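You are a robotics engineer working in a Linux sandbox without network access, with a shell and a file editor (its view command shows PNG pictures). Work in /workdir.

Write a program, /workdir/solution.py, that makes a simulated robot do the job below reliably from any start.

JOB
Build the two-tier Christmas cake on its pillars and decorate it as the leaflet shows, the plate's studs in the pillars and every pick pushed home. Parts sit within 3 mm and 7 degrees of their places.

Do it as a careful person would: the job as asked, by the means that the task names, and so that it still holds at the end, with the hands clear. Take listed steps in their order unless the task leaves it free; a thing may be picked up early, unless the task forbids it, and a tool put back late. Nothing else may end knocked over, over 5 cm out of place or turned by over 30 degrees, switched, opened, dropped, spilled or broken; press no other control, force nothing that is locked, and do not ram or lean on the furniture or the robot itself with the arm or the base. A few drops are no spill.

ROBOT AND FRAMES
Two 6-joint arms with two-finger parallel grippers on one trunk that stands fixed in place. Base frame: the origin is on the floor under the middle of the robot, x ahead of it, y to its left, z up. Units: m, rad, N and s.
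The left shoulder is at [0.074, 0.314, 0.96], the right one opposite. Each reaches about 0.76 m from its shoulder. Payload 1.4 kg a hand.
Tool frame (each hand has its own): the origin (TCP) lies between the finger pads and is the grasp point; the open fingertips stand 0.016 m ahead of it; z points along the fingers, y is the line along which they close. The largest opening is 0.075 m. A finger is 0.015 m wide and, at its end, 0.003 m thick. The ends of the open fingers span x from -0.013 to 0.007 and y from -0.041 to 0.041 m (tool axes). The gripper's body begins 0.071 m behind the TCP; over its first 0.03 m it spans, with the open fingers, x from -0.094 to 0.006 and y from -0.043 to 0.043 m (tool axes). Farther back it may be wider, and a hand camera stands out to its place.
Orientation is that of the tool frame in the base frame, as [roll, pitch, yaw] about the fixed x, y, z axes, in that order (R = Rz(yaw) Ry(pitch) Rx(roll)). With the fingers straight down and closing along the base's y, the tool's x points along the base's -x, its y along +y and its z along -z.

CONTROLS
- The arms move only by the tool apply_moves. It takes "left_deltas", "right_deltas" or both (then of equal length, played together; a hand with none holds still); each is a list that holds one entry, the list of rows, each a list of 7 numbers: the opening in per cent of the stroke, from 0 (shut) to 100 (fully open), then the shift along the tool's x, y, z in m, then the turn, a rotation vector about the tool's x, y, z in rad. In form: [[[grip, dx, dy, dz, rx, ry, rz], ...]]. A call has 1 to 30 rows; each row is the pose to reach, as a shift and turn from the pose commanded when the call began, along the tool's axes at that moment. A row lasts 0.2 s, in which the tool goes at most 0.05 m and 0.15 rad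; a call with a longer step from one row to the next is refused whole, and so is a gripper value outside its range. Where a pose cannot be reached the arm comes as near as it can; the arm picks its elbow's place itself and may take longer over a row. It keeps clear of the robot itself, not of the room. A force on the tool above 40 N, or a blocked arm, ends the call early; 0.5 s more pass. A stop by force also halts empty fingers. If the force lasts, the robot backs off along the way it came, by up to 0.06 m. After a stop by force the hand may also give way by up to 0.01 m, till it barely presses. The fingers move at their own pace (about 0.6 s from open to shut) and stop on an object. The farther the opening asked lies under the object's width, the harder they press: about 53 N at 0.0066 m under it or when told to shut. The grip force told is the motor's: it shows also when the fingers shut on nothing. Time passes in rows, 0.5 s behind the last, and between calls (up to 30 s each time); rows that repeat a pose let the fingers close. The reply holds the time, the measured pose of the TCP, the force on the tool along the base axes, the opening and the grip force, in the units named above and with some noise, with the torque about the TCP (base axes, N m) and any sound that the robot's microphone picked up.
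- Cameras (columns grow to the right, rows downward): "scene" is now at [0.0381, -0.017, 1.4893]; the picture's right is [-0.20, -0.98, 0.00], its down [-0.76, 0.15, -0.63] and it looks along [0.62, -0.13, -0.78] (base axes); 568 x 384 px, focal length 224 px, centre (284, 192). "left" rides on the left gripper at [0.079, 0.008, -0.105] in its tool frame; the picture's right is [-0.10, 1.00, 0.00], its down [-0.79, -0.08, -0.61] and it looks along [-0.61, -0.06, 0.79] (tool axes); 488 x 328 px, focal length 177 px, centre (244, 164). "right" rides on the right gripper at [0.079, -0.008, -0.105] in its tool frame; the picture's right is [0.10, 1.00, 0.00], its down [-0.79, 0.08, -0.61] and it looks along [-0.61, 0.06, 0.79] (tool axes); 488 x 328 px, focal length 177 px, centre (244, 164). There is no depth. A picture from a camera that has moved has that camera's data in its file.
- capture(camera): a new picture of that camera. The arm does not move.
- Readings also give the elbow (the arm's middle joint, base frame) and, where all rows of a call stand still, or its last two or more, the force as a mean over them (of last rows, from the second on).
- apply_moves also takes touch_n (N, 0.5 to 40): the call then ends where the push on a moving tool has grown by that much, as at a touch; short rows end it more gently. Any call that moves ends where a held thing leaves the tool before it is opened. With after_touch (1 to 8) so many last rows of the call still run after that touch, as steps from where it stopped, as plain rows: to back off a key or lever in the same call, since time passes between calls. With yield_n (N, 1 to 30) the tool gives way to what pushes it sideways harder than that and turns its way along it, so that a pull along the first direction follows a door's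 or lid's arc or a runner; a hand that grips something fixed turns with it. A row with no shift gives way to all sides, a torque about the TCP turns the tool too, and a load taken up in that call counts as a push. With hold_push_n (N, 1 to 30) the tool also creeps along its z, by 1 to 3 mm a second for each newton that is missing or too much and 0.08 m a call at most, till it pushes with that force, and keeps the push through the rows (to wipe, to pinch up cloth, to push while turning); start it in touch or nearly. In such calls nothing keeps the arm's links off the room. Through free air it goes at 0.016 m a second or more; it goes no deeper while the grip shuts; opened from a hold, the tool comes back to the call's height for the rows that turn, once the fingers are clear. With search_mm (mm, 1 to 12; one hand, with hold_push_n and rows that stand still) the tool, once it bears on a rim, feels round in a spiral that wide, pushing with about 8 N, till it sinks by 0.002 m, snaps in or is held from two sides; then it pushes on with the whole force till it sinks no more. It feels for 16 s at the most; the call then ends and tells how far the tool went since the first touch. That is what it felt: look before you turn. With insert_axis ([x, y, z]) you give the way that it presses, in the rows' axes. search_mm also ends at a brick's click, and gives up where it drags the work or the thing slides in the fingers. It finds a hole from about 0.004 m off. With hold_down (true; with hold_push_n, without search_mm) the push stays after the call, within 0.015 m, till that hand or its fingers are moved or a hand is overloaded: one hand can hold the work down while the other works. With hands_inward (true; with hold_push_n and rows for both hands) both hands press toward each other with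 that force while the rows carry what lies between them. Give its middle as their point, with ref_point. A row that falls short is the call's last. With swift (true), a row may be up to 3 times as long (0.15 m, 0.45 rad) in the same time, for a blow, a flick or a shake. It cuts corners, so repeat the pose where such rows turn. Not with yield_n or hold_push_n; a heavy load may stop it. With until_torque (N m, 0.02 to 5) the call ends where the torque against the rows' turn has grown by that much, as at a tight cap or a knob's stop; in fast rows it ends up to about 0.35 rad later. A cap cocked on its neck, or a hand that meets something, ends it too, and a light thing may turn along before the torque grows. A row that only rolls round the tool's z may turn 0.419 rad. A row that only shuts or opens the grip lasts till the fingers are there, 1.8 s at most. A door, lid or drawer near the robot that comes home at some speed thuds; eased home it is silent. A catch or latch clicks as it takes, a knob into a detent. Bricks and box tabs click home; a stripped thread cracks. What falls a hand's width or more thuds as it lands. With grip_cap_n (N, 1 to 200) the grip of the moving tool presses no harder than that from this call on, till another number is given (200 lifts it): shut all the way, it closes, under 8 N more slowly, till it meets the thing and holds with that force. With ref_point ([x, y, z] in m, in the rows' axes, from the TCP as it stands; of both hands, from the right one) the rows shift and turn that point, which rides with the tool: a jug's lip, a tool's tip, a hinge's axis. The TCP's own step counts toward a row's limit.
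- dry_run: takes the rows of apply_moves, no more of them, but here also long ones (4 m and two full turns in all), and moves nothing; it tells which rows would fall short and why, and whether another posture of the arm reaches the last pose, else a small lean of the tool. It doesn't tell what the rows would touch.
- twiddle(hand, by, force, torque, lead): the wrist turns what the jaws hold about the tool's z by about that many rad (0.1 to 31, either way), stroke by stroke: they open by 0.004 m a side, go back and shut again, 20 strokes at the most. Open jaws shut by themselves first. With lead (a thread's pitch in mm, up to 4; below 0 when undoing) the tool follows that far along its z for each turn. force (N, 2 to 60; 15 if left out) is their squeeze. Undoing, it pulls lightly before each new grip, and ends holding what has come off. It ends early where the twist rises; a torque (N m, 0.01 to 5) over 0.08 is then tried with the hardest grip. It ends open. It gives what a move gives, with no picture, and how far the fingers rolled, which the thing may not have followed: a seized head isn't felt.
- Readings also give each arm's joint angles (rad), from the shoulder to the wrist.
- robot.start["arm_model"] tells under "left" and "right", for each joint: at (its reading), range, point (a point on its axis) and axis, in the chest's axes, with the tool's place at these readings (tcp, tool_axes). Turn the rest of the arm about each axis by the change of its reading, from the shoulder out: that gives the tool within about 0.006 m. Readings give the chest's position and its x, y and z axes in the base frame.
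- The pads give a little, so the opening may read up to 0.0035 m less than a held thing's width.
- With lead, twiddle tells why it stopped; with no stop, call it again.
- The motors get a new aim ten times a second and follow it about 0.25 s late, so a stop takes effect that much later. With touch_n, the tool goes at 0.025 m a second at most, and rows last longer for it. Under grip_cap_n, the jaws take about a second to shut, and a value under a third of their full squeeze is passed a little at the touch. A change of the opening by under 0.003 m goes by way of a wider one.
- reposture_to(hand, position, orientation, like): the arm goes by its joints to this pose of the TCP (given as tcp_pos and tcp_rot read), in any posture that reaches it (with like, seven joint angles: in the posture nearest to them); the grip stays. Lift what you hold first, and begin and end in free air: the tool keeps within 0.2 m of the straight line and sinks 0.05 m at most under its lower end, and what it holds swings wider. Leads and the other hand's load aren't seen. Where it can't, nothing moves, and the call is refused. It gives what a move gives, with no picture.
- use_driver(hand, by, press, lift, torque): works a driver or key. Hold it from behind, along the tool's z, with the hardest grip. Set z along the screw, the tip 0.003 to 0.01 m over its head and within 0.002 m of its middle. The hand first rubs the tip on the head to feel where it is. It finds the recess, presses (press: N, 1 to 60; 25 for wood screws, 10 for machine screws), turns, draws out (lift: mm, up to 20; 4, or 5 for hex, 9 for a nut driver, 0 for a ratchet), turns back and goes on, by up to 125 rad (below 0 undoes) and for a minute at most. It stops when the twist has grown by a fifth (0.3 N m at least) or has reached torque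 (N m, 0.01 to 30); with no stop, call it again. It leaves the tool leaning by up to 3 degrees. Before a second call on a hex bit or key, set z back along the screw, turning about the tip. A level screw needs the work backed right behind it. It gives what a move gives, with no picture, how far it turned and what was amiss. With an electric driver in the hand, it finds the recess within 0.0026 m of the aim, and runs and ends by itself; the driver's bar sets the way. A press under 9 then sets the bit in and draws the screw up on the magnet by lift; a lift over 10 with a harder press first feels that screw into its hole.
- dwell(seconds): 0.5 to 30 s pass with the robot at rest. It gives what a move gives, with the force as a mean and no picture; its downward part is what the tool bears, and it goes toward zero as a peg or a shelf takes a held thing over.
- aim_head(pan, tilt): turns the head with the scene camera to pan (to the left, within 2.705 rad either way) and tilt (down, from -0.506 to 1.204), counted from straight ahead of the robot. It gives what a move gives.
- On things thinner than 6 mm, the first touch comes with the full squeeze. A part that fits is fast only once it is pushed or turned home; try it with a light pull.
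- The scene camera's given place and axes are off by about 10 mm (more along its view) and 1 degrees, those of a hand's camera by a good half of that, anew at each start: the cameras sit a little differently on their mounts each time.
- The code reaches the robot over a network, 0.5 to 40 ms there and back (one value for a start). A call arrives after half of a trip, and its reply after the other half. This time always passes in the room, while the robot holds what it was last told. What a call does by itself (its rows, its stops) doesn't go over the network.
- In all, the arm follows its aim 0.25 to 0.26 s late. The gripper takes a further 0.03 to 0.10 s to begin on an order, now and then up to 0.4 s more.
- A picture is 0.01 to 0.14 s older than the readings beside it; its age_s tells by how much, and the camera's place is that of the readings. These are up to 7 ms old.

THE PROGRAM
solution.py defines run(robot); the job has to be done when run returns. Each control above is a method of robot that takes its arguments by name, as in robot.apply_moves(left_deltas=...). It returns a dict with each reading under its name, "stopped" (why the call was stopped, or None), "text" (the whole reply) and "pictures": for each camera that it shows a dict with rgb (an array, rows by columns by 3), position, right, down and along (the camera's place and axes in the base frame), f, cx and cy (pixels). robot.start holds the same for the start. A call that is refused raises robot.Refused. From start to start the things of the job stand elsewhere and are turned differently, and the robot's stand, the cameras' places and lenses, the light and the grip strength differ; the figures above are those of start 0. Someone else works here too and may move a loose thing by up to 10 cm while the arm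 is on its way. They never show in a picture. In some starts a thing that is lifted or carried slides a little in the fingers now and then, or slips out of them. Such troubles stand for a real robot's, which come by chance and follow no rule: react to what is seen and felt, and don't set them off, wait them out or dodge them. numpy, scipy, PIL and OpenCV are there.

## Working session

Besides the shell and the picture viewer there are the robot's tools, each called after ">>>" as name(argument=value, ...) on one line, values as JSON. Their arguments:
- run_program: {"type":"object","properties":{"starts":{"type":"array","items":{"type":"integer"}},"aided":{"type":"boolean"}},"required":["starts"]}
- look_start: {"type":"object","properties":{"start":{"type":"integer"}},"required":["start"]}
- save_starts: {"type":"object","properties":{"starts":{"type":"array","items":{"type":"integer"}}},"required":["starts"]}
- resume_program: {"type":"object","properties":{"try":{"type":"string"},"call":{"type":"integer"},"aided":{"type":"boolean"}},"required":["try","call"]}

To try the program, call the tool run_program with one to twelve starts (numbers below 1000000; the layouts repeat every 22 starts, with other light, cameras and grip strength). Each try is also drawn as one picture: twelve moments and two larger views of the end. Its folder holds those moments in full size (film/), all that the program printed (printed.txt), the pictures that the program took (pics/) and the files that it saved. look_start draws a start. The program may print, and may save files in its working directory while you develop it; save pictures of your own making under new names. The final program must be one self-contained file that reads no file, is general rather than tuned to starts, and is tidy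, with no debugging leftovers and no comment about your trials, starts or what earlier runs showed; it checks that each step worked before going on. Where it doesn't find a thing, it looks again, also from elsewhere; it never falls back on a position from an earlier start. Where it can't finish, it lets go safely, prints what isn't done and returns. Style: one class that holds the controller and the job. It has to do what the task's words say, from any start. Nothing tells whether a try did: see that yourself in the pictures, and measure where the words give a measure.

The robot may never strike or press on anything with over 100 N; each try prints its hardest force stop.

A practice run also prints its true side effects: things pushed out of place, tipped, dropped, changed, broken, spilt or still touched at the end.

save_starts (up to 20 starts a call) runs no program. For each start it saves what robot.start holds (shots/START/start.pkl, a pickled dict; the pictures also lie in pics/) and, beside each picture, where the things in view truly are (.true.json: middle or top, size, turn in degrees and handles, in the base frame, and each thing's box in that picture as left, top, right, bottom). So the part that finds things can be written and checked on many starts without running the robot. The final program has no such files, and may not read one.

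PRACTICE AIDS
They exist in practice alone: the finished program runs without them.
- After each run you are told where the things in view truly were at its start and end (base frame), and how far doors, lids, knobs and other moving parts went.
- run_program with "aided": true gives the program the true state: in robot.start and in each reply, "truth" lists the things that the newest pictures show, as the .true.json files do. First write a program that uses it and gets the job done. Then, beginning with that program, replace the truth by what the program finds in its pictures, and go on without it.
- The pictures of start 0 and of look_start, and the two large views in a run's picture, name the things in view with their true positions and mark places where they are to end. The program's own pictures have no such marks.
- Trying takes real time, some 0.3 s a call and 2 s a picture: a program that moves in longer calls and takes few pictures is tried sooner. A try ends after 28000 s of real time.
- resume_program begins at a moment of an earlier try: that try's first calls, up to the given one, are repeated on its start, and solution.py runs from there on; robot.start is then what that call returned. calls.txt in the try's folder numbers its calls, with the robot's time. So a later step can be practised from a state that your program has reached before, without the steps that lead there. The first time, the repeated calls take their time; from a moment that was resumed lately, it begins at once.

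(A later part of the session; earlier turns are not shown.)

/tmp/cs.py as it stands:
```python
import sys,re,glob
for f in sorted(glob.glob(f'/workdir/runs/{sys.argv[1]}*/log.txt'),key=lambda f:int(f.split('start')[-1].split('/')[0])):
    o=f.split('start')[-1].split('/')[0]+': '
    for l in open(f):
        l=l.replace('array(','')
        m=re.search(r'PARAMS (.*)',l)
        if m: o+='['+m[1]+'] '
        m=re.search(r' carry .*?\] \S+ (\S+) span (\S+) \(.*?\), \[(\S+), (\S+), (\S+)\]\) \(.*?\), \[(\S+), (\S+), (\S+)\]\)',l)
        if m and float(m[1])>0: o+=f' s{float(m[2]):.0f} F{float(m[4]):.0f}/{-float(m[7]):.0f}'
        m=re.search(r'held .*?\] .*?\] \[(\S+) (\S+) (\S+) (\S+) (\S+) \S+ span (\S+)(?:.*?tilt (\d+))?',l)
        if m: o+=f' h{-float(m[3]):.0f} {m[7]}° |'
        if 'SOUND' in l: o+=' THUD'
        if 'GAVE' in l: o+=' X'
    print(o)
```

>>> run_program(starts=[4,9,12,14,15,17,18,21,1,5], aided=true)

```text
start 4: the program ran to its end; ended at 169 s after 58 calls; force stops 0; side effects: none; picture: runs/049_start4/film.png
truly, at the start (base frame, m): large fruit cake middle [0.539, -0.044, 0.783], turned -70.0 degrees; cake pillar middle [0.604, 0.307, 0.817], turned -87.0 degrees; holly pick middle [0.458, 0.295, 0.773], turned -87.0 degrees; cake pillar middle [0.607, 0.247, 0.817], turned -87.0 degrees; holly pick middle [0.46, 0.237, 0.773], turned -47.0 degrees; cake pillar middle [0.61, 0.187, 0.817], turned -87.0 degrees; holly pick middle [0.461, 0.178, 0.773], turned -7.0 degrees; sugar fir tree middle [0.524, 0.273, 0.792], turned -87.0 degrees; separator plate middle [0.541, -0.447, 0.763], turned -102.0 degrees; small fruit cake middle [0.679, -0.271, 0.77], turned -102.0 degrees; snowflake topper middle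 [0.527, 0.203, 0.789], turned -87.0 degrees; pillar block middle [0.537, 0.243, 0.758], turned -87.0 degrees
truly, at the end (base frame, m): large fruit cake middle [0.539, -0.044, 0.783], turned -70.0 degrees; cake pillar middle [0.604, 0.307, 0.817], turned -87.0 degrees; cake pillar middle [0.607, 0.247, 0.817], turned -87.0 degrees; cake pillar middle [0.61, 0.187, 0.817], turned -87.0 degrees; separator plate middle [0.541, -0.447, 0.763], turned -102.0 degrees; small fruit cake middle [0.422, -0.212, 0.77], turned -94.0 degrees; pillar block middle [0.537, 0.243, 0.758], turned -87.0 degrees

start 9: the program ran to its end; ended at 156 s after 55 calls; force stops 0; side effects: none; picture: runs/049_start9/film.png
truly, at the start (base frame, m): large fruit cake middle [0.575, -0.053, 0.783], turned -89.0 degrees; cake pillar middle [0.643, 0.268, 0.817], turned -102.0 degrees; holly pick middle [0.498, 0.294, 0.773], turned -102.0 degrees; cake pillar middle [0.63, 0.209, 0.817], turned -102.0 degrees; holly pick middle [0.485, 0.237, 0.773], turned -62.0 degrees; cake pillar middle [0.618, 0.15, 0.817], turned -102.0 degrees; holly pick middle [0.471, 0.18, 0.773], turned -22.0 degrees; sugar fir tree middle [0.556, 0.256, 0.792], turned -102.0 degrees; separator plate middle [0.531, -0.439, 0.763], turned -121.0 degrees; small fruit cake middle [0.664, -0.27, 0.77], turned -79.0 degrees; snowflake topper middle [0.542, 0.187, 0.789], turned -102.0 degrees
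truly, at the end (base frame, m): large fruit cake middle [0.575, -0.053, 0.783], turned -89.0 degrees; cake pillar middle [0.643, 0.268, 0.817], turned -102.0 degrees; cake pillar middle [0.63, 0.209, 0.817], turned -102.0 degrees; cake pillar middle [0.618, 0.15, 0.817], turned -102.0 degrees; separator plate middle [0.531, -0.439, 0.763], turned -121.0 degrees; small fruit cake middle [0.428, -0.232, 0.77], turned -75.0 degrees; pillar block middle [0.562, 0.224, 0.758], turned -102.0 degrees; two-tier fruitcake leaflet middle [0.865, -0.169, 0.873], turned -94.0 degrees

start 12: the program ran to its end; ended at 152 s after 53 calls; force stops 0; side effects: none; picture: runs/049_start12/film.png
truly, at the start (base frame, m): large fruit cake middle [0.618, -0.038, 0.783], turned -98.0 degrees; cake pillar middle [0.646, 0.291, 0.817], turned -106.0 degrees; holly pick middle [0.503, 0.328, 0.773], turned -106.0 degrees; cake pillar middle [0.629, 0.234, 0.817], turned -106.0 degrees; holly pick middle [0.487, 0.272, 0.773], turned -66.0 degrees; cake pillar middle [0.612, 0.176, 0.817], turned -106.0 degrees; holly pick middle [0.468, 0.216, 0.773], turned -26.0 degrees; sugar fir tree middle [0.559, 0.285, 0.792], turned -106.0 degrees; separator plate middle [0.519, -0.444, 0.763], turned -92.0 degrees; small fruit cake middle [0.603, -0.243, 0.77], turned -87.0 degrees; snowflake topper middle [0.539, 0.218, 0.789], turned -106.0 degrees
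truly, at the end (base frame, m): large fruit cake middle [0.618, -0.038, 0.783], turned -98.0 degrees; cake pillar middle [0.646, 0.291, 0.817], turned -106.0 degrees; cake pillar middle [0.629, 0.234, 0.817], turned -106.0 degrees; cake pillar middle [0.612, 0.176, 0.817], turned -106.0 degrees; separator plate middle [0.519, -0.444, 0.763], turned -92.0 degrees; small fruit cake middle [0.467, -0.165, 0.77], turned -76.0 degrees; pillar block middle [0.562, 0.253, 0.758], turned -106.0 degrees; two-tier fruitcake leaflet middle [0.904, -0.027, 0.873], turned -99.0 degrees

start 14: the program ran to its end; ended at 156 s after 54 calls; force stops 0; side effects: none; picture: runs/049_start14/film.png
truly, at the start (base frame, m): large fruit cake middle [0.541, -0.016, 0.783], turned -95.0 degrees; cake pillar middle [0.629, 0.292, 0.817], turned -116.0 degrees; holly pick middle [0.495, 0.352, 0.773], turned -116.0 degrees; cake pillar middle [0.603, 0.238, 0.817], turned -116.0 degrees; holly pick middle [0.469, 0.3, 0.773], turned -76.0 degrees; cake pillar middle [0.577, 0.185, 0.817], turned -116.0 degrees; holly pick middle [0.442, 0.248, 0.773], turned -36.0 degrees; sugar fir tree middle [0.543, 0.301, 0.792], turned -116.0 degrees; separator plate middle [0.526, -0.436, 0.763], turned -103.0 degrees; small fruit cake middle [0.476, -0.247, 0.77], turned -121.0 degrees; snowflake topper middle [0.512, 0.238, 0.789], turned -116.0 degrees; pillar block middle [0.54, 0.269, 0.758], turned -116.0 degrees
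truly, at the end (base frame, m): large fruit cake middle [0.541, -0.016, 0.783], turned -95.0 degrees; cake pillar middle [0.629, 0.292, 0.817], turned -116.0 degrees; cake pillar middle [0.603, 0.238, 0.817], turned -116.0 degrees; cake pillar middle [0.577, 0.185, 0.817], turned -116.0 degrees; separator plate middle [0.526, -0.436, 0.763], turned -103.0 degrees; small fruit cake middle [0.427, -0.165, 0.77], turned -121.0 degrees; pillar block middle [0.54, 0.269, 0.758], turned -116.0 degrees; two-tier fruitcake leaflet middle [0.813, -0.007, 0.873], turned -94.0 degrees

start 15: the program ran to its end; ended at 152 s after 53 calls; force stops 0; side effects: none; picture: runs/049_start15/film.png
truly, at the start (base frame, m): large fruit cake middle [0.55, -0.026, 0.783], turned -102.0 degrees; cake pillar middle [0.616, 0.293, 0.817], turned -89.0 degrees; holly pick middle [0.469, 0.284, 0.773], turned -89.0 degrees; cake pillar middle [0.617, 0.233, 0.817], turned -89.0 degrees; holly pick middle [0.47, 0.226, 0.773], turned -49.0 degrees; cake pillar middle [0.619, 0.173, 0.817], turned -89.0 degrees; holly pick middle [0.469, 0.167, 0.773], turned -9.0 degrees; sugar fir tree middle [0.535, 0.261, 0.792], turned -89.0 degrees; separator plate middle [0.528, -0.431, 0.763], turned -91.0 degrees; small fruit cake middle [0.693, -0.277, 0.77], turned -116.0 degrees; snowflake topper middle [0.536, 0.191, 0.789], turned -89.0 degrees; pillar block middle [0.547, 0.231, 0.758], turned -89.0 degrees
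truly, at the end (base frame, m): large fruit cake middle [0.55, -0.026, 0.783], turned -102.0 degrees; cake pillar middle [0.616, 0.293, 0.817], turned -89.0 degrees; cake pillar middle [0.617, 0.233, 0.817], turned -89.0 degrees; cake pillar middle [0.619, 0.173, 0.817], turned -89.0 degrees; separator plate middle [0.528, -0.431, 0.763], turned -91.0 degrees; small fruit cake middle [0.44, -0.201, 0.77], turned -111.0 degrees; pillar block middle [0.547, 0.231, 0.758], turned -89.0 degrees

start 17: the program ran to its end; ended at 153 s after 55 calls; force stops 0; side effects: none; picture: runs/049_start17/film.png
truly, at the start (base frame, m): large fruit cake middle [0.596, -0.071, 0.783], turned -83.0 degrees; cake pillar middle [0.622, 0.253, 0.817], turned -92.0 degrees; holly pick middle [0.474, 0.254, 0.773], turned -92.0 degrees; cake pillar middle [0.619, 0.193, 0.817], turned -92.0 degrees; holly pick middle [0.471, 0.196, 0.773], turned -52.0 degrees; cake pillar middle [0.617, 0.133, 0.817], turned -92.0 degrees; holly pick middle [0.467, 0.137, 0.773], turned -12.0 degrees; sugar fir tree middle [0.538, 0.226, 0.792], turned -92.0 degrees; separator plate middle [0.542, -0.444, 0.763], turned -88.0 degrees; small fruit cake middle [0.647, -0.292, 0.77], turned -81.0 degrees; snowflake topper middle [0.536, 0.156, 0.789], turned -92.0 degrees
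truly, at the end (base frame, m): large fruit cake middle [0.596, -0.071, 0.783], turned -83.0 degrees; cake pillar middle [0.622, 0.253, 0.817], turned -92.0 degrees; cake pillar middle [0.619, 0.193, 0.817], turned -92.0 degrees; cake pillar middle [0.617, 0.133, 0.817], turned -92.0 degrees; separator plate middle [0.542, -0.444, 0.763], turned -88.0 degrees; small fruit cake middle [0.423, -0.206, 0.77], turned -83.0 degrees; pillar block middle [0.549, 0.196, 0.758], turned -92.0 degrees

start 18: the program ran to its end; ended at 161 s after 56 calls; force stops 0; side effects: none; picture: runs/049_start18/film.png
truly, at the start (base frame, m): large fruit cake middle [0.594, -0.033, 0.783], turned -99.0 degrees; cake pillar middle [0.597, 0.286, 0.817], turned -108.0 degrees; holly pick middle [0.456, 0.328, 0.773], turned -108.0 degrees; cake pillar middle [0.578, 0.229, 0.817], turned -108.0 degrees; holly pick middle [0.437, 0.273, 0.773], turned -68.0 degrees; cake pillar middle [0.559, 0.172, 0.817], turned -108.0 degrees; holly pick middle [0.417, 0.217, 0.773], turned -28.0 degrees; sugar fir tree middle [0.51, 0.284, 0.792], turned -108.0 degrees; separator plate middle [0.528, -0.443, 0.763], turned -76.0 degrees; small fruit cake middle [0.65, -0.253, 0.77], turned -93.0 degrees; snowflake topper middle [0.488, 0.217, 0.789], turned -108.0 degrees; pillar block middle [0.512, 0.251, 0.758], turned -108.0 degrees
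truly, at the end (base frame, m): large fruit cake middle [0.594, -0.033, 0.783], turned -99.0 degrees; cake pillar middle [0.597, 0.286, 0.817], turned -108.0 degrees; cake pillar middle [0.578, 0.229, 0.817], turned -108.0 degrees; cake pillar middle [0.559, 0.172, 0.817], turned -108.0 degrees; separator plate middle [0.528, -0.443, 0.763], turned -76.0 degrees; small fruit cake middle [0.417, -0.173, 0.77], turned -81.0 degrees; pillar block middle [0.512, 0.251, 0.758], turned -108.0 degrees

start 21: the program ran to its end; ended at 158 s after 55 calls; force stops 0; side effects: none; picture: runs/049_start21/film.png
truly, at the start (base frame, m): large fruit cake middle [0.601, -0.055, 0.783], turned -80.0 degrees; cake pillar middle [0.609, 0.261, 0.817], turned -112.0 degrees; holly pick middle [0.471, 0.312, 0.773], turned -112.0 degrees; cake pillar middle [0.586, 0.205, 0.817], turned -112.0 degrees; holly pick middle [0.449, 0.258, 0.773], turned -72.0 degrees; cake pillar middle [0.564, 0.15, 0.817], turned -112.0 degrees; holly pick middle [0.425, 0.204, 0.773], turned -32.0 degrees; sugar fir tree middle [0.522, 0.264, 0.792], turned -112.0 degrees; separator plate middle [0.531, -0.418, 0.763], turned -88.0 degrees; small fruit cake middle [0.687, -0.287, 0.77], turned -73.0 degrees; snowflake topper middle [0.495, 0.199, 0.789], turned -112.0 degrees; pillar block middle [0.522, 0.232, 0.758], turned -112.0 degrees
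truly, at the end (base frame, m): large fruit cake middle [0.601, -0.055, 0.783], turned -80.0 degrees; cake pillar middle [0.609, 0.261, 0.817], turned -112.0 degrees; cake pillar middle [0.586, 0.205, 0.817], turned -112.0 degrees; cake pillar middle [0.564, 0.15, 0.817], turned -112.0 degrees; separator plate middle [0.531, -0.418, 0.763], turned -88.0 degrees; small fruit cake middle [0.427, -0.199, 0.77], turned -60.0 degrees; pillar block middle [0.522, 0.232, 0.758], turned -112.0 degrees

start 1: the program ran to its end; ended at 152 s after 54 calls; force stops 0; side effects: none; picture: runs/049_start1/film.png
truly, at the start (base frame, m): large fruit cake middle [0.556, -0.041, 0.783], turned -65.0 degrees; cake pillar middle [0.571, 0.332, 0.817], turned -77.0 degrees; holly pick middle [0.429, 0.293, 0.773], turned -77.0 degrees; cake pillar middle [0.585, 0.273, 0.817], turned -77.0 degrees; holly pick middle [0.442, 0.236, 0.773], turned -37.0 degrees; cake pillar middle [0.598, 0.215, 0.817], turned -77.0 degrees; holly pick middle [0.454, 0.178, 0.773], turned 3.0 degrees; sugar fir tree middle [0.498, 0.284, 0.792], turned -77.0 degrees; separator plate middle [0.472, -0.405, 0.763], turned -70.0 degrees; small fruit cake middle [0.633, -0.276, 0.77], turned -95.0 degrees; snowflake topper middle [0.514, 0.216, 0.789], turned -77.0 degrees; pillar block middle [0.517, 0.257, 0.758], turned -77.0 degrees
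truly, at the end (base frame, m): large fruit cake middle [0.556, -0.041, 0.783], turned -65.0 degrees; cake pillar middle [0.571, 0.332, 0.817], turned -77.0 degrees; cake pillar middle [0.585, 0.273, 0.817], turned -77.0 degrees; cake pillar middle [0.598, 0.215, 0.817], turned -77.0 degrees; separator plate middle [0.472, -0.405, 0.763], turned -70.0 degrees; small fruit cake middle [0.432, -0.23, 0.77], turned -96.0 degrees; pillar block middle [0.517, 0.257, 0.758], turned -77.0 degrees

start 5: the program ran to its end; ended at 168 s after 58 calls; force stops 0; side effects: none; picture: runs/049_start5/film.png
truly, at the start (base frame, m): large fruit cake middle [0.564, -0.054, 0.783], turned -108.0 degrees; cake pillar middle [0.577, 0.324, 0.817], turned -85.0 degrees; holly pick middle [0.431, 0.306, 0.773], turned -85.0 degrees; cake pillar middle [0.582, 0.264, 0.817], turned -85.0 degrees; holly pick middle [0.435, 0.248, 0.773], turned -45.0 degrees; cake pillar middle [0.587, 0.204, 0.817], turned -85.0 degrees; holly pick middle [0.438, 0.189, 0.773], turned -5.0 degrees; sugar fir tree middle [0.498, 0.287, 0.792], turned -85.0 degrees; separator plate middle [0.463, -0.41, 0.763], turned -98.0 degrees; small fruit cake middle [0.627, -0.3, 0.77], turned -74.0 degrees; snowflake topper middle [0.504, 0.217, 0.789], turned -85.0 degrees; pillar block middle [0.512, 0.258, 0.758], turned -85.0 degrees
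truly, at the end (base frame, m): large fruit cake middle [0.564, -0.054, 0.783], turned -108.0 degrees; cake pillar middle [0.577, 0.324, 0.817], turned -85.0 degrees; cake pillar middle [0.582, 0.264, 0.817], turned -85.0 degrees; cake pillar middle [0.587, 0.204, 0.817], turned -85.0 degrees; separator plate middle [0.463, -0.41, 0.763], turned -98.0 degrees; small fruit cake middle [0.414, -0.205, 0.77], turned -71.0 degrees; pillar block middle [0.512, 0.258, 0.758], turned -85.0 degrees
```

```bash
cd /workdir && python3 /tmp/cs.py 049; grep -h GAVE runs/049*/log.txt
```

```text
1: [7.2]  s72 F10/8 s72 F3/5 h36 3° | s74 F6/7 h38 8° | s71 F6/6 h39 6° | s73 F6/7 h41 7° | s73 F9/4 h43 14° | s73 F11/8
4: [6.5]  s72 F8/8 s73 F4/4 h36 9° | s73 F6/6 h38 7° | s72 F8/7 h38 0° | s74 F5/8 h40 11° | s73 F9/6 h42 8° | s72 F10/9
5: [6.5]  s73 F10/10 s74 F3/5 h37 7° | s73 F5/5 h39 6° | s71 F6/6 h40 6° | s74 F5/5 h42 8° | s74 F9/5 h43 11° | s72 F10/9
9: [6.5]  s74 F9/6 s73 F4/7 h37 5° | s73 F6/7 h38 8° | s70 F7/6 h39 4° | s73 F5/6 h40 7° | s72 F8/4 h43 12° | s70 F10/8
12: [7.2]  s72 F10/7 s72 F3/6 h37 2° | s72 F7/6 h39 6° | s68 F8/7 h41 8° | s72 F7/8 h42 10° | s73 F8/4 h44 13° | s72 F11/8
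14: [6.5]  s76 F9/8 s74 F4/4 h35 4° | s74 F5/7 h36 8° | s73 F6/6 h36 6° | s75 F4/6 h37 6° | s75 F8/4 h38 10° | s75 F9/8
15: [7.2]  s70 F9/6 s71 F4/4 h38 4° | s70 F6/6 h40 4° | s69 F6/6 h41 9° | s71 F5/6 h42 7° | s70 F8/6 h44 6° | s69 F11/9
17: [6.5]  s73 F9/8 s73 F3/6 h37 1° | s72 F5/6 h39 5° | s70 F7/4 h40 7° | s73 F4/6 h40 12° | s72 F7/4 h42 12° | s71 F9/6
18: [7.2]  s72 F9/8 s72 F6/5 h37 5° | s72 F5/6 h39 6° | s70 F8/6 h42 13° | s72 F4/6 h44 12° | s72 F8/6 h46 11° | s70 F8/7
21: [6.5]  s75 F9/5 s74 F4/7 h36 2° | s74 F7/8 h37 2° | s71 F7/5 h38 3° | s75 F6/8 h39 11° | s74 F7/3 h40 12° | s72 F10/8
```

```bash
cd /workdir && ls -la src dev && wc -l src/* && cat src/a_geometry.py src/b_models.py
```

```text
dev:
total 668
drwxr-xr-x 2 agent agent   4096 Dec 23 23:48 .
drwxr-xr-x 8 agent agent   4096 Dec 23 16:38 ..
-rw-r--r-- 1 agent agent   2485 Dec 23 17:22 G.json
-rw-r--r-- 1 agent agent    912 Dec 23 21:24 blob.py
-rw-r--r-- 1 agent agent    250 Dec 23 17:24 build.py
-rw-r--r-- 1 agent agent    744 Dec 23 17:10 bundle.py
-rw-r--r-- 1 agent agent   5326 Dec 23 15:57 cakefit.py
-rw-r--r-- 1 agent agent   2017 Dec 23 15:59 errm.py
-rw-r--r-- 1 agent agent   1927 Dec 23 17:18 errm2.py
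-rw-r--r-- 1 agent agent   4793 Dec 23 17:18 fingerfit.py
-rw-r--r-- 1 agent agent   2135 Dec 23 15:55 geo.py
-rw-r--r-- 1 agent agent   4893 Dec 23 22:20 harness.py
-rw-r--r-- 1 agent agent   1924 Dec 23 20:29 icp.py
-rw-r--r-- 1 agent agent   1352 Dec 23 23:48 ins.py
-rw-r--r-- 1 agent agent   2636 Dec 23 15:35 kin.py
-rwxr-xr-x 1 agent agent    251 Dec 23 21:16 lg.sh
-rw-r--r-- 1 agent agent   3703 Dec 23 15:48 lib.py
-rw-r--r-- 1 agent agent   3385 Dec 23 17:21 models.py
-rw-r--r-- 1 agent agent    818 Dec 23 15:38 mont.py
-rw-r--r-- 1 agent agent   1283 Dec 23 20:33 names.py
-rw-r--r-- 1 agent agent   2655 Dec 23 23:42 off.py
-rw-r--r-- 1 agent agent   3951 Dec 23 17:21 partfit.py
-rw-r--r-- 1 agent agent 556911 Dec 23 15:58 poses.pkl
-rw-r--r-- 1 agent agent   1930 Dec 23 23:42 relerr.py
-rw-r--r-- 1 agent agent   3396 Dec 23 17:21 replay.py
-rw-r--r-- 1 agent agent   3149 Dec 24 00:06 rerun.py
-rw-r--r-- 1 agent agent   1171 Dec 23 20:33 show.py
-rw-r--r-- 1 agent agent   5388 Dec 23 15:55 vis.py

src:
total 100
drwxr-xr-x 2 agent agent  4096 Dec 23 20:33 .
drwxr-xr-x 8 agent agent  4096 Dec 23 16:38 ..
-rw-r--r-- 1 agent agent  6029 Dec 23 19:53 a_geometry.py
-rw-r--r-- 1 agent agent  7765 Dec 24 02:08 b_models.py
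-rw-r--r-- 1 agent agent 11834 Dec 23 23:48 c_pictures.py
-rw-r--r-- 1 agent agent 15426 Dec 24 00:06 d_filter.py
-rw-r--r-- 1 agent agent 10790 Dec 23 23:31 e_motion.py
-rw-r--r-- 1 agent agent  3003 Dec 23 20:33 f_survey.py
-rw-r--r-- 1 agent agent 11399 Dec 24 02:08 g_job.py
-rw-r--r-- 1 agent agent 12828 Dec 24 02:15 h_small.py
-rw-r--r-- 1 agent agent  3753 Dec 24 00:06 i_order.py
  186 src/a_geometry.py
  129 src/b_models.py
  220 src/c_pictures.py
  298 src/d_filter.py
  204 src/e_motion.py
   53 src/f_survey.py
  214 src/g_job.py
  229 src/h_small.py
   79 src/i_order.py
 1612 total
"""Builds and decorates the two-tier Christmas cake.

One Kalman filter holds the pose of every thing together with the errors of the joints and of the
camera mounts. It is fed by fitting the outlines of simple solid models to the pictures, so parts are
steered by where they are seen to be rather than by the arms' readings.
"""
from functools import lru_cache
from itertools import product
from types import SimpleNamespace as Record

import cv2
import numpy as np
from scipy.ndimage import gaussian_filter1d
from scipy.spatial import ConvexHull
from scipy.spatial.transform import Rotation

MM = 0.001
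DEG = np.pi / 180
UP = np.array([0.0, 0.0, 1.0])
HANDS = ("left", "right")
OTHER = {"left": "right", "right": "left"}
SIDE = {"left": 1, "right": -1}
JOINTS = [0, 1, 3, 4, 5, 6]


# ---------------------------------------------------------------- poses

def rotation(vector):
    return cv2.Rodrigues(np.array(vector, float))[0]


def rotation_vector(matrix):
    return Rotation.from_matrix(matrix[:3, :3]).as_rotvec()


def pose(position=(0, 0, 0), turn=(0, 0, 0)):
    """A 4x4 pose from a position and a rotation vector or matrix."""
    T = np.eye(4)
    T[:3, :3] = turn if np.ndim(turn) == 2 else rotation(turn)
    T[:3, 3] = position
    return T


def upright(position, yaw=0.0):
    return pose(position, yaw * UP)


def from_twist(twist):
    return pose(twist[:3], twist[3:6])


def to_twist(T):
    return np.r_[T[:3, 3], rotation_vector(T)]


def inverse(T):
    return pose(-T[:3, :3].T @ T[:3, 3], T[:3, :3].T)


def place(T, points):
    return np.asarray(points) @ T[:3, :3].T + T[:3, 3]


def shifted(T, shift):
    return pose(T[:3, 3] + shift, T[:3, :3])


def backed(T, distance):
    """A hand's pose drawn back along its fingers and upward."""
    return shifted(T, 0.6 * distance * (UP - T[:3, 2]))


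def adjoint(T):
    """Carries a twist from the frame T to the frame that T is given in."""
    R = T[:3, :3]
    return np.block([[R, np.cross(T[:3, 3], R.T).T], [np.zeros((3, 3)), R]])


def yaw_of(T):
    return np.arctan2(T[1, 0], T[0, 0])


def lean_of(T):
    return np.arccos(np.clip(T[2, 2], -1, 1))


def wrap(angle, period=2 * np.pi):
    return (angle + period / 2) % period - period / 2


def polar(radius, angle, z=0.0):
    return np.array([radius * np.cos(angle), radius * np.sin(angle), z])


def ramp(x, zero, one):
    return np.clip((x - zero) / (one - zero), 0, 1)


def eased(count):
    """Shares of a way for a move of count rows that starts and ends softly."""
    shares = np.arange(1, count + 1) / count
    return shares ** 2 * (3 - 2 * shares)


def between(start, goal, step=0.015, count=None):
    """Poses along the straight way from start to goal, about a step apart unless their count is given."""
    shift, turn = goal[:3, 3] - start[:3, 3], rotation_vector(inverse(start) @ goal)
    count = count or 8 + int(max(length(shift), 0.3 * length(turn)) / step)
    return [shifted(start, share * shift) @ pose(turn=share * turn) for share in eased(count)]


def length(vectors):
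    return np.linalg.norm(vectors, axis=-1)


def hand_axes(yaw, tilt, roll=0.0):
    """Fingers pointing along yaw, raised by tilt from straight down and rolled about themselves."""
    return rotation(yaw * UP) @ rotation([0, -tilt, 0]) @ np.diag([-1.0, 1, -1]) @ rotation(roll * UP)


# ---------------------------------------------------------------- solids (sizes in mm)

def solid(colour, points, traced=True):
    """A convex solid; the outline of a traced one is looked for in the pictures."""
    points = np.asarray(points, float) * MM
    middle = (points.max(0) + points.min(0)) / 2
    hull = ConvexHull(points)
    return Record(colour=colour, points=points, planes=np.unique(np.round(hull.equations, 6), axis=0), traced=traced,
                  middle=middle, radius=length(points - middle).max(), faces=points[hull.simplices], area=hull.area)


def moved(body, T):
    return Record(**{**vars(body), "points": place(T, body.points), "middle": place(T, body.middle),
                     "planes": body.planes @ inverse(T)})


def skin(solids):
    """Points scattered over the surface of solids, some millimetres apart."""
    random, points = np.random.default_rng(0), []
    for body in solids:
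        areas = length(np.cross(body.faces[:, 1] - body.faces[:, 0], body.faces[:, 2] - body.faces[:, 0]))
        count = int(min(body.area / (4 * MM) ** 2, 300))
        faces = body.faces[random.choice(len(areas), count, p=areas / areas.sum())]
        points += [body.points, np.einsum("nk,nki->ni", random.dirichlet([0.6] * 3, count), faces)]
    return np.vstack(points)


def distance_to(solids, points, most):
    """About the least distance from points to solids, up to most; negative inside."""
    for body in solids:
        near = points[length(points - body.middle) < body.radius + most]
        if len(near):
            most = min(most, (near @ body.planes[:, :3].T + body.planes[:, 3]).max(1).min())
    return most


def lathe(profile, at=(0, 0, 0)):
    radius, z = np.array(profile, float).T
    count = 48 if radius.max() > 30 else 16
    angles = np.arange(count) * 2 * np.pi / count
    radius = radius * (1 + np.pi ** 2 / (3 * count ** 2))
    rings = [np.outer(radius, np.cos(angles)), np.outer(radius, np.sin(angles)), np.outer(z, np.ones(count))]
    return np.stack(rings, -1).reshape(-1, 3) + at


def ball(radius, at):
    angles = np.linspace(0.15, np.pi - 0.15, 9)
    return lathe(1.01 * radius * np.c_[np.sin(angles), np.cos(angles)], at)


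def box(xs, ys, zs):
    return np.array([(x, y, z) for x in xs for y in ys for z in zs], float)


def spot(radius, at):
    return lathe([(radius, 0.0), (radius, 0.05)], at)


def turned(points, vector):
    return np.asarray(points, float) @ rotation(vector).T


def drum(radius, bottom, top, rounding):
    angles = np.linspace(0, np.pi / 2, 4)
    shoulder = np.c_[radius - rounding * (1 - np.cos(angles)), top - rounding * (1 - np.sin(angles))]
    return lathe([(radius, bottom), *shoulder])


def finger(side, opening):
    stations = ((16.1, -3.9, 0, 2.6), (-10.1, -27.8, 0.6, 7.3), (-50, -66, 3.3, 23.7))
    rings = [np.array([(6.9, inner, z), (6.9, outer, z), (back, inner, z), (back, inner + 1.5, z)])
             for z, back, inner, outer in stations]
    return [solid("dark", (np.vstack(pair) + [0, opening / 2, 0]) * [1, side, 1]) for pair in zip(rings, rings[1:])]


@lru_cache(maxsize=None)
def hand_solids(opening):
    """The fingers, their carriage, the wrist and the camera on its stalk."""
    width = max(opening / 2 + 26, 44)
    behind = [box((-92, 8), (-width, width), (-62, -48)), box((-92, 4), (-44, 44), (-90, -62)),
              lathe([(30, -90), (30, -240)], (-44, 0, 0)), box((83, 102), (-18, 18), (-132, -108)),
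              box((-20, 85), (-12, 12), (-122, -114))]
    return finger(1, opening) + finger(-1, opening) + [solid("dark", points, False) for points in behind]


@lru_cache(maxsize=None)
def hand_skin(opening):
    return skin(hand_solids(opening))


def furniture(edge):
    """The table from its near edge on, and the robot's own stand."""
    return [solid("side", box((edge / MM, 1000), (-800, 800), (-30, -0.2)), False),
            solid("side", box((-200, 190), (-500, 500), (0, 190)), False)]


def spread(millimetres, degrees):
    """Standard deviations of a twist."""
    return np.r_[np.ones(3) * millimetres * MM, np.ones(3) * degrees * DEG]


THIRDS = np.arange(3) * 120 * DEG
TABLE_Z = 0.74
CAKE_TOP, SMALL_TOP, PILLAR_TOP, PLATE_TOP, PEG_TOP, BLOCK_TOP = 87.4, 60.2, 69.8, 4.0, 37.5, 36.0
STUD, PIN, SPIKE = 10.5, 20.0, 75.0
PILLAR_HOLES = [polar(52.3, angle + 90 * DEG, CAKE_TOP) for angle in THIRDS]
HOLLY_HOLES = [polar(69.4, angle + 30 * DEG, CAKE_TOP) for angle in THIRDS]
CENTRE_HOLE = np.array([0, 0, CAKE_TOP])
PILLAR_SEATS = [hole + 0.7 * UP for hole in PILLAR_HOLES]
PLATE_SEAT = CENTRE_HOLE + (PILLAR_TOP + 1.5) * UP
LEAF = [(x, y, z) for x, half in ((0, 0), (3.2, 3), (10.8, 6.8), (18.1, 0)) for y in (-half, half) for z in (0, 3.1)]
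FLAKE_ARM = [[(x, y, z) for half, z in piece for x in (-half, half) for y in (-3.65, 3.65)]
             for piece in (((3.4, 0), (2.65, 16.2), (0.6, 21.3)), ((0, 6.4), (6.7, 15.1), (0, 16.7)))]
PICK_PIN = solid("pin", lathe([(0.6, -PIN), (2, 4 - PIN), (2, 0)]))


def small_cake(squash=1.0):
    """The upper tier; it grows narrower along y while it is squeezed."""
    beads = [(49.7 + 2.9 * np.cos(angle), 3.8 + 2.9 * np.sin(angle)) for angle in np.linspace(-90, 90, 7) * DEG]
    pieces = (("icing", drum(50, 24, SMALL_TOP, 5.5)), ("red", lathe([(50.2, 8.4), (50.2, 24)])), ("green", lathe(beads)),
              ("hole", spot(2.9, SMALL_TOP * UP)), ("white", lathe([(50, 0), (50, 8.4)])))
    return [solid(colour, points * [1, squash, 1], colour != "white") for colour, points in pieces]


# Parts have their origin where they bear on what carries them, with z up.
MODELS = {
    "cake": [solid("icing", drum(90, 36.3, CAKE_TOP, 5.3)), solid("red", lathe([(90.1, 18), (90.1, 36.3)])),
             solid("red", lathe([(94, 0), (94, 20)]), False), solid("board", lathe([(114.8, 11.3), (114.8, 11.8)])),
             *(solid("hole", spot(6.2, hole)) for hole in PILLAR_HOLES),
             *(solid("hole", spot(2.9, hole)) for hole in (CENTRE_HOLE, *HOLLY_HOLES))],
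    "small cake": small_cake(),
    "plate": [solid("white", lathe([(67.4, 0.2), (68, 0.8), (68, 3.3), (67.4, PLATE_TOP)])),
              solid("icing", lathe([(5.9, PLATE_TOP), (5.9, PEG_TOP - 3.4), (4.2, PEG_TOP)])),
              *(solid("pin", lathe([(3.5, -STUD), (5, 2 - STUD), (5, 0)], hole * [1, 1, 0])) for hole in PILLAR_HOLES),
              *(solid("dot", spot(2.8, polar(60.8, angle + 90 * DEG, PLATE_TOP))) for angle in THIRDS)],
    "block": [solid("wood", box((-90, 90), (-105, 105), (BLOCK_TOP - 0.1, BLOCK_TOP))),
              solid("side", box((-89.8, 89.8), (-104.8, 104.8), (0, BLOCK_TOP - 1)))],
    "pillar": [solid("white", lathe(profile)) for profile in (
        [(4, -SPIKE), (6.05, 4 - SPIKE), (6.05, 0)], [(10.6, 0), (10.6, 3.4), (8, 11.4)], [(8.3, 11.4), (7.4, 51.6)],
        [(7.4, 51.6), (11.05, 58.8), (11.05, PILLAR_TOP)])],
    "tree": [PICK_PIN, *(solid("green", lathe(profile)) for profile in (
        [(16, 0.4), (8.9, 18.8)], [(11.9, 18.8), (5, 35.3)], [(8.1, 35.3), (0.6, 52.2)]))],
    "holly": [PICK_PIN, *(solid("red", ball(5.4, polar(5, angle + 30 * DEG, 8.6))) for angle in THIRDS),
              *(solid("green", turned(LEAF, (angle - 30 * DEG) * UP)) for angle in THIRDS)],
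    "snowflake": [PICK_PIN, solid("gold", lathe([(5.6, 0), (5.6, 3.3)])),
                  *(solid("gold", turned(piece, (0, k * 60 * DEG, 0)) + 26.1 * UP) for piece in FLAKE_ARM for k in range(6))],
}
# The holes of the block: x, y, the height of the part's seat and the part's yaw in degrees.
BLOCK_HOLES = {"tree": (-30, -11.6, 36, 0), "snowflake": (40, -11.8, 36, 0),
               "holly 1": (-55, -79.7, 36, 0), "holly 2": (5, -79.7, 36, 40), "holly 3": (65, -79.7, 36, 80),
               "pillar 1": (-60, 70.1, 80, 0), "pillar 2": (0, 70.1, 80, 0), "pillar 3": (60, 70.1, 80, 0)}

JOINT_ERROR = np.array([0.015, 0.015, 0.02, 0.03, 0.02, 0.05])
JOINT_PLAY = np.array([0.003, 0.0025, 0.003, 0.0035, 0.0035, 0.005])
JOINT_FRICTION = np.array([0.0003, 0.0025, 0.001, 0.010, 0.0045, 0.0035])  # lead that just sets a joint going
JOINT_STIFFNESS = np.array([200, 200, 200, 13, 13, 11])
MOST_BIAS = np.array([0.02, 0.04, 0.04, 0.08, 0.04, 0.04])
MODEL_ERROR = spread(0.2, 0.15)
VAGUE = {"holly": 0.05, "tree": 0.015, "snowflake": 0.02}
YIELDING = spread((0.3, 0.3, 2), 0.1)  # a cake gives way by about a millimetre for each newton

# holds lists the ways to grip a part: the bearing of the fingers in degrees and the point that goes to the point pad
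# of the hand. A grip is good if it reads width. The part may go in at any period of degrees; draw frees it.
# Opened only to snug, the fingers come to rest on a holly's leaves rather than beside them.
KINDS = {
    "tree": Record(holds=[(turn, 22 * UP) for turn in range(0, 360, 10)], pad=(0, 0, 0), opening=46, snug=None,
                   width=(20, 33), force=15, pin=PIN, draw=PIN, period=10),
    "holly": Record(holds=[(turn + back, polar(2.5, turn * DEG, 7.9)) for turn in (90, 210, 330) for back in (0, 180)],
                    pad=(3, 0, 12.2), opening=40, snug=23, width=(16, 21), force=15, pin=PIN, draw=PIN, period=10),
    "pillar": Record(holds=[(turn, 56 * UP) for turn in range(0, 360, 10)], pad=(0, 0, 0), opening=42, snug=None,
                     width=(13, 24), force=35, pin=SPIKE, draw=31, period=10),
    "snowflake": Record(holds=[(turn, 26 * UP) for turn in (90, 270)], pad=(0, 0, 0), opening=58, snug=None,
                        width=(28, 44), force=15, pin=PIN, draw=PIN, period=10),
    "plate": Record(holds=[(turn, 27 * UP) for turn in range(0, 360, 10)], pad=(0, 0, 0), opening=36, snug=None,
                    width=(8, 14), force=30, pin=STUD, draw=STUD, period=120),
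}
# The small cake between both hands: the push and its weight in N, the hands' opening and their distance in m.
SQUEEZE, WEIGHT, CLASP, SPAN = 6.5, 5.0, 0.038, 0.074
CLASP_TILT, CLASP_HEIGHT, CARRIED = 59 * DEG, 0.033, 0.02
RISE = np.array([0, 0, 1, 0, 0])
# Off the table the hands go flatter, so that only the fingertips touch the cake and not the fingers' smooth backs.
LIFT = np.array([0, 0, 0.05, 0, 16 * DEG])
SQUEEZED = Record(solids=small_cake(0.82), error=spread((0.3, 4, 0.3), 0.15))
FINGERTIPS = np.array([-0.0039, 0, 0.016])
ATTEMPTS = 4
STANDING = {"cake": 0, "block": 0, "small cake": 0, "plate": STUD}  # heights of their origins over the table


def kind_of(name):
    return name.rstrip(" 123")


@lru_cache(maxsize=None)
def part_skin(kind):
    return skin(MODELS[kind])
```

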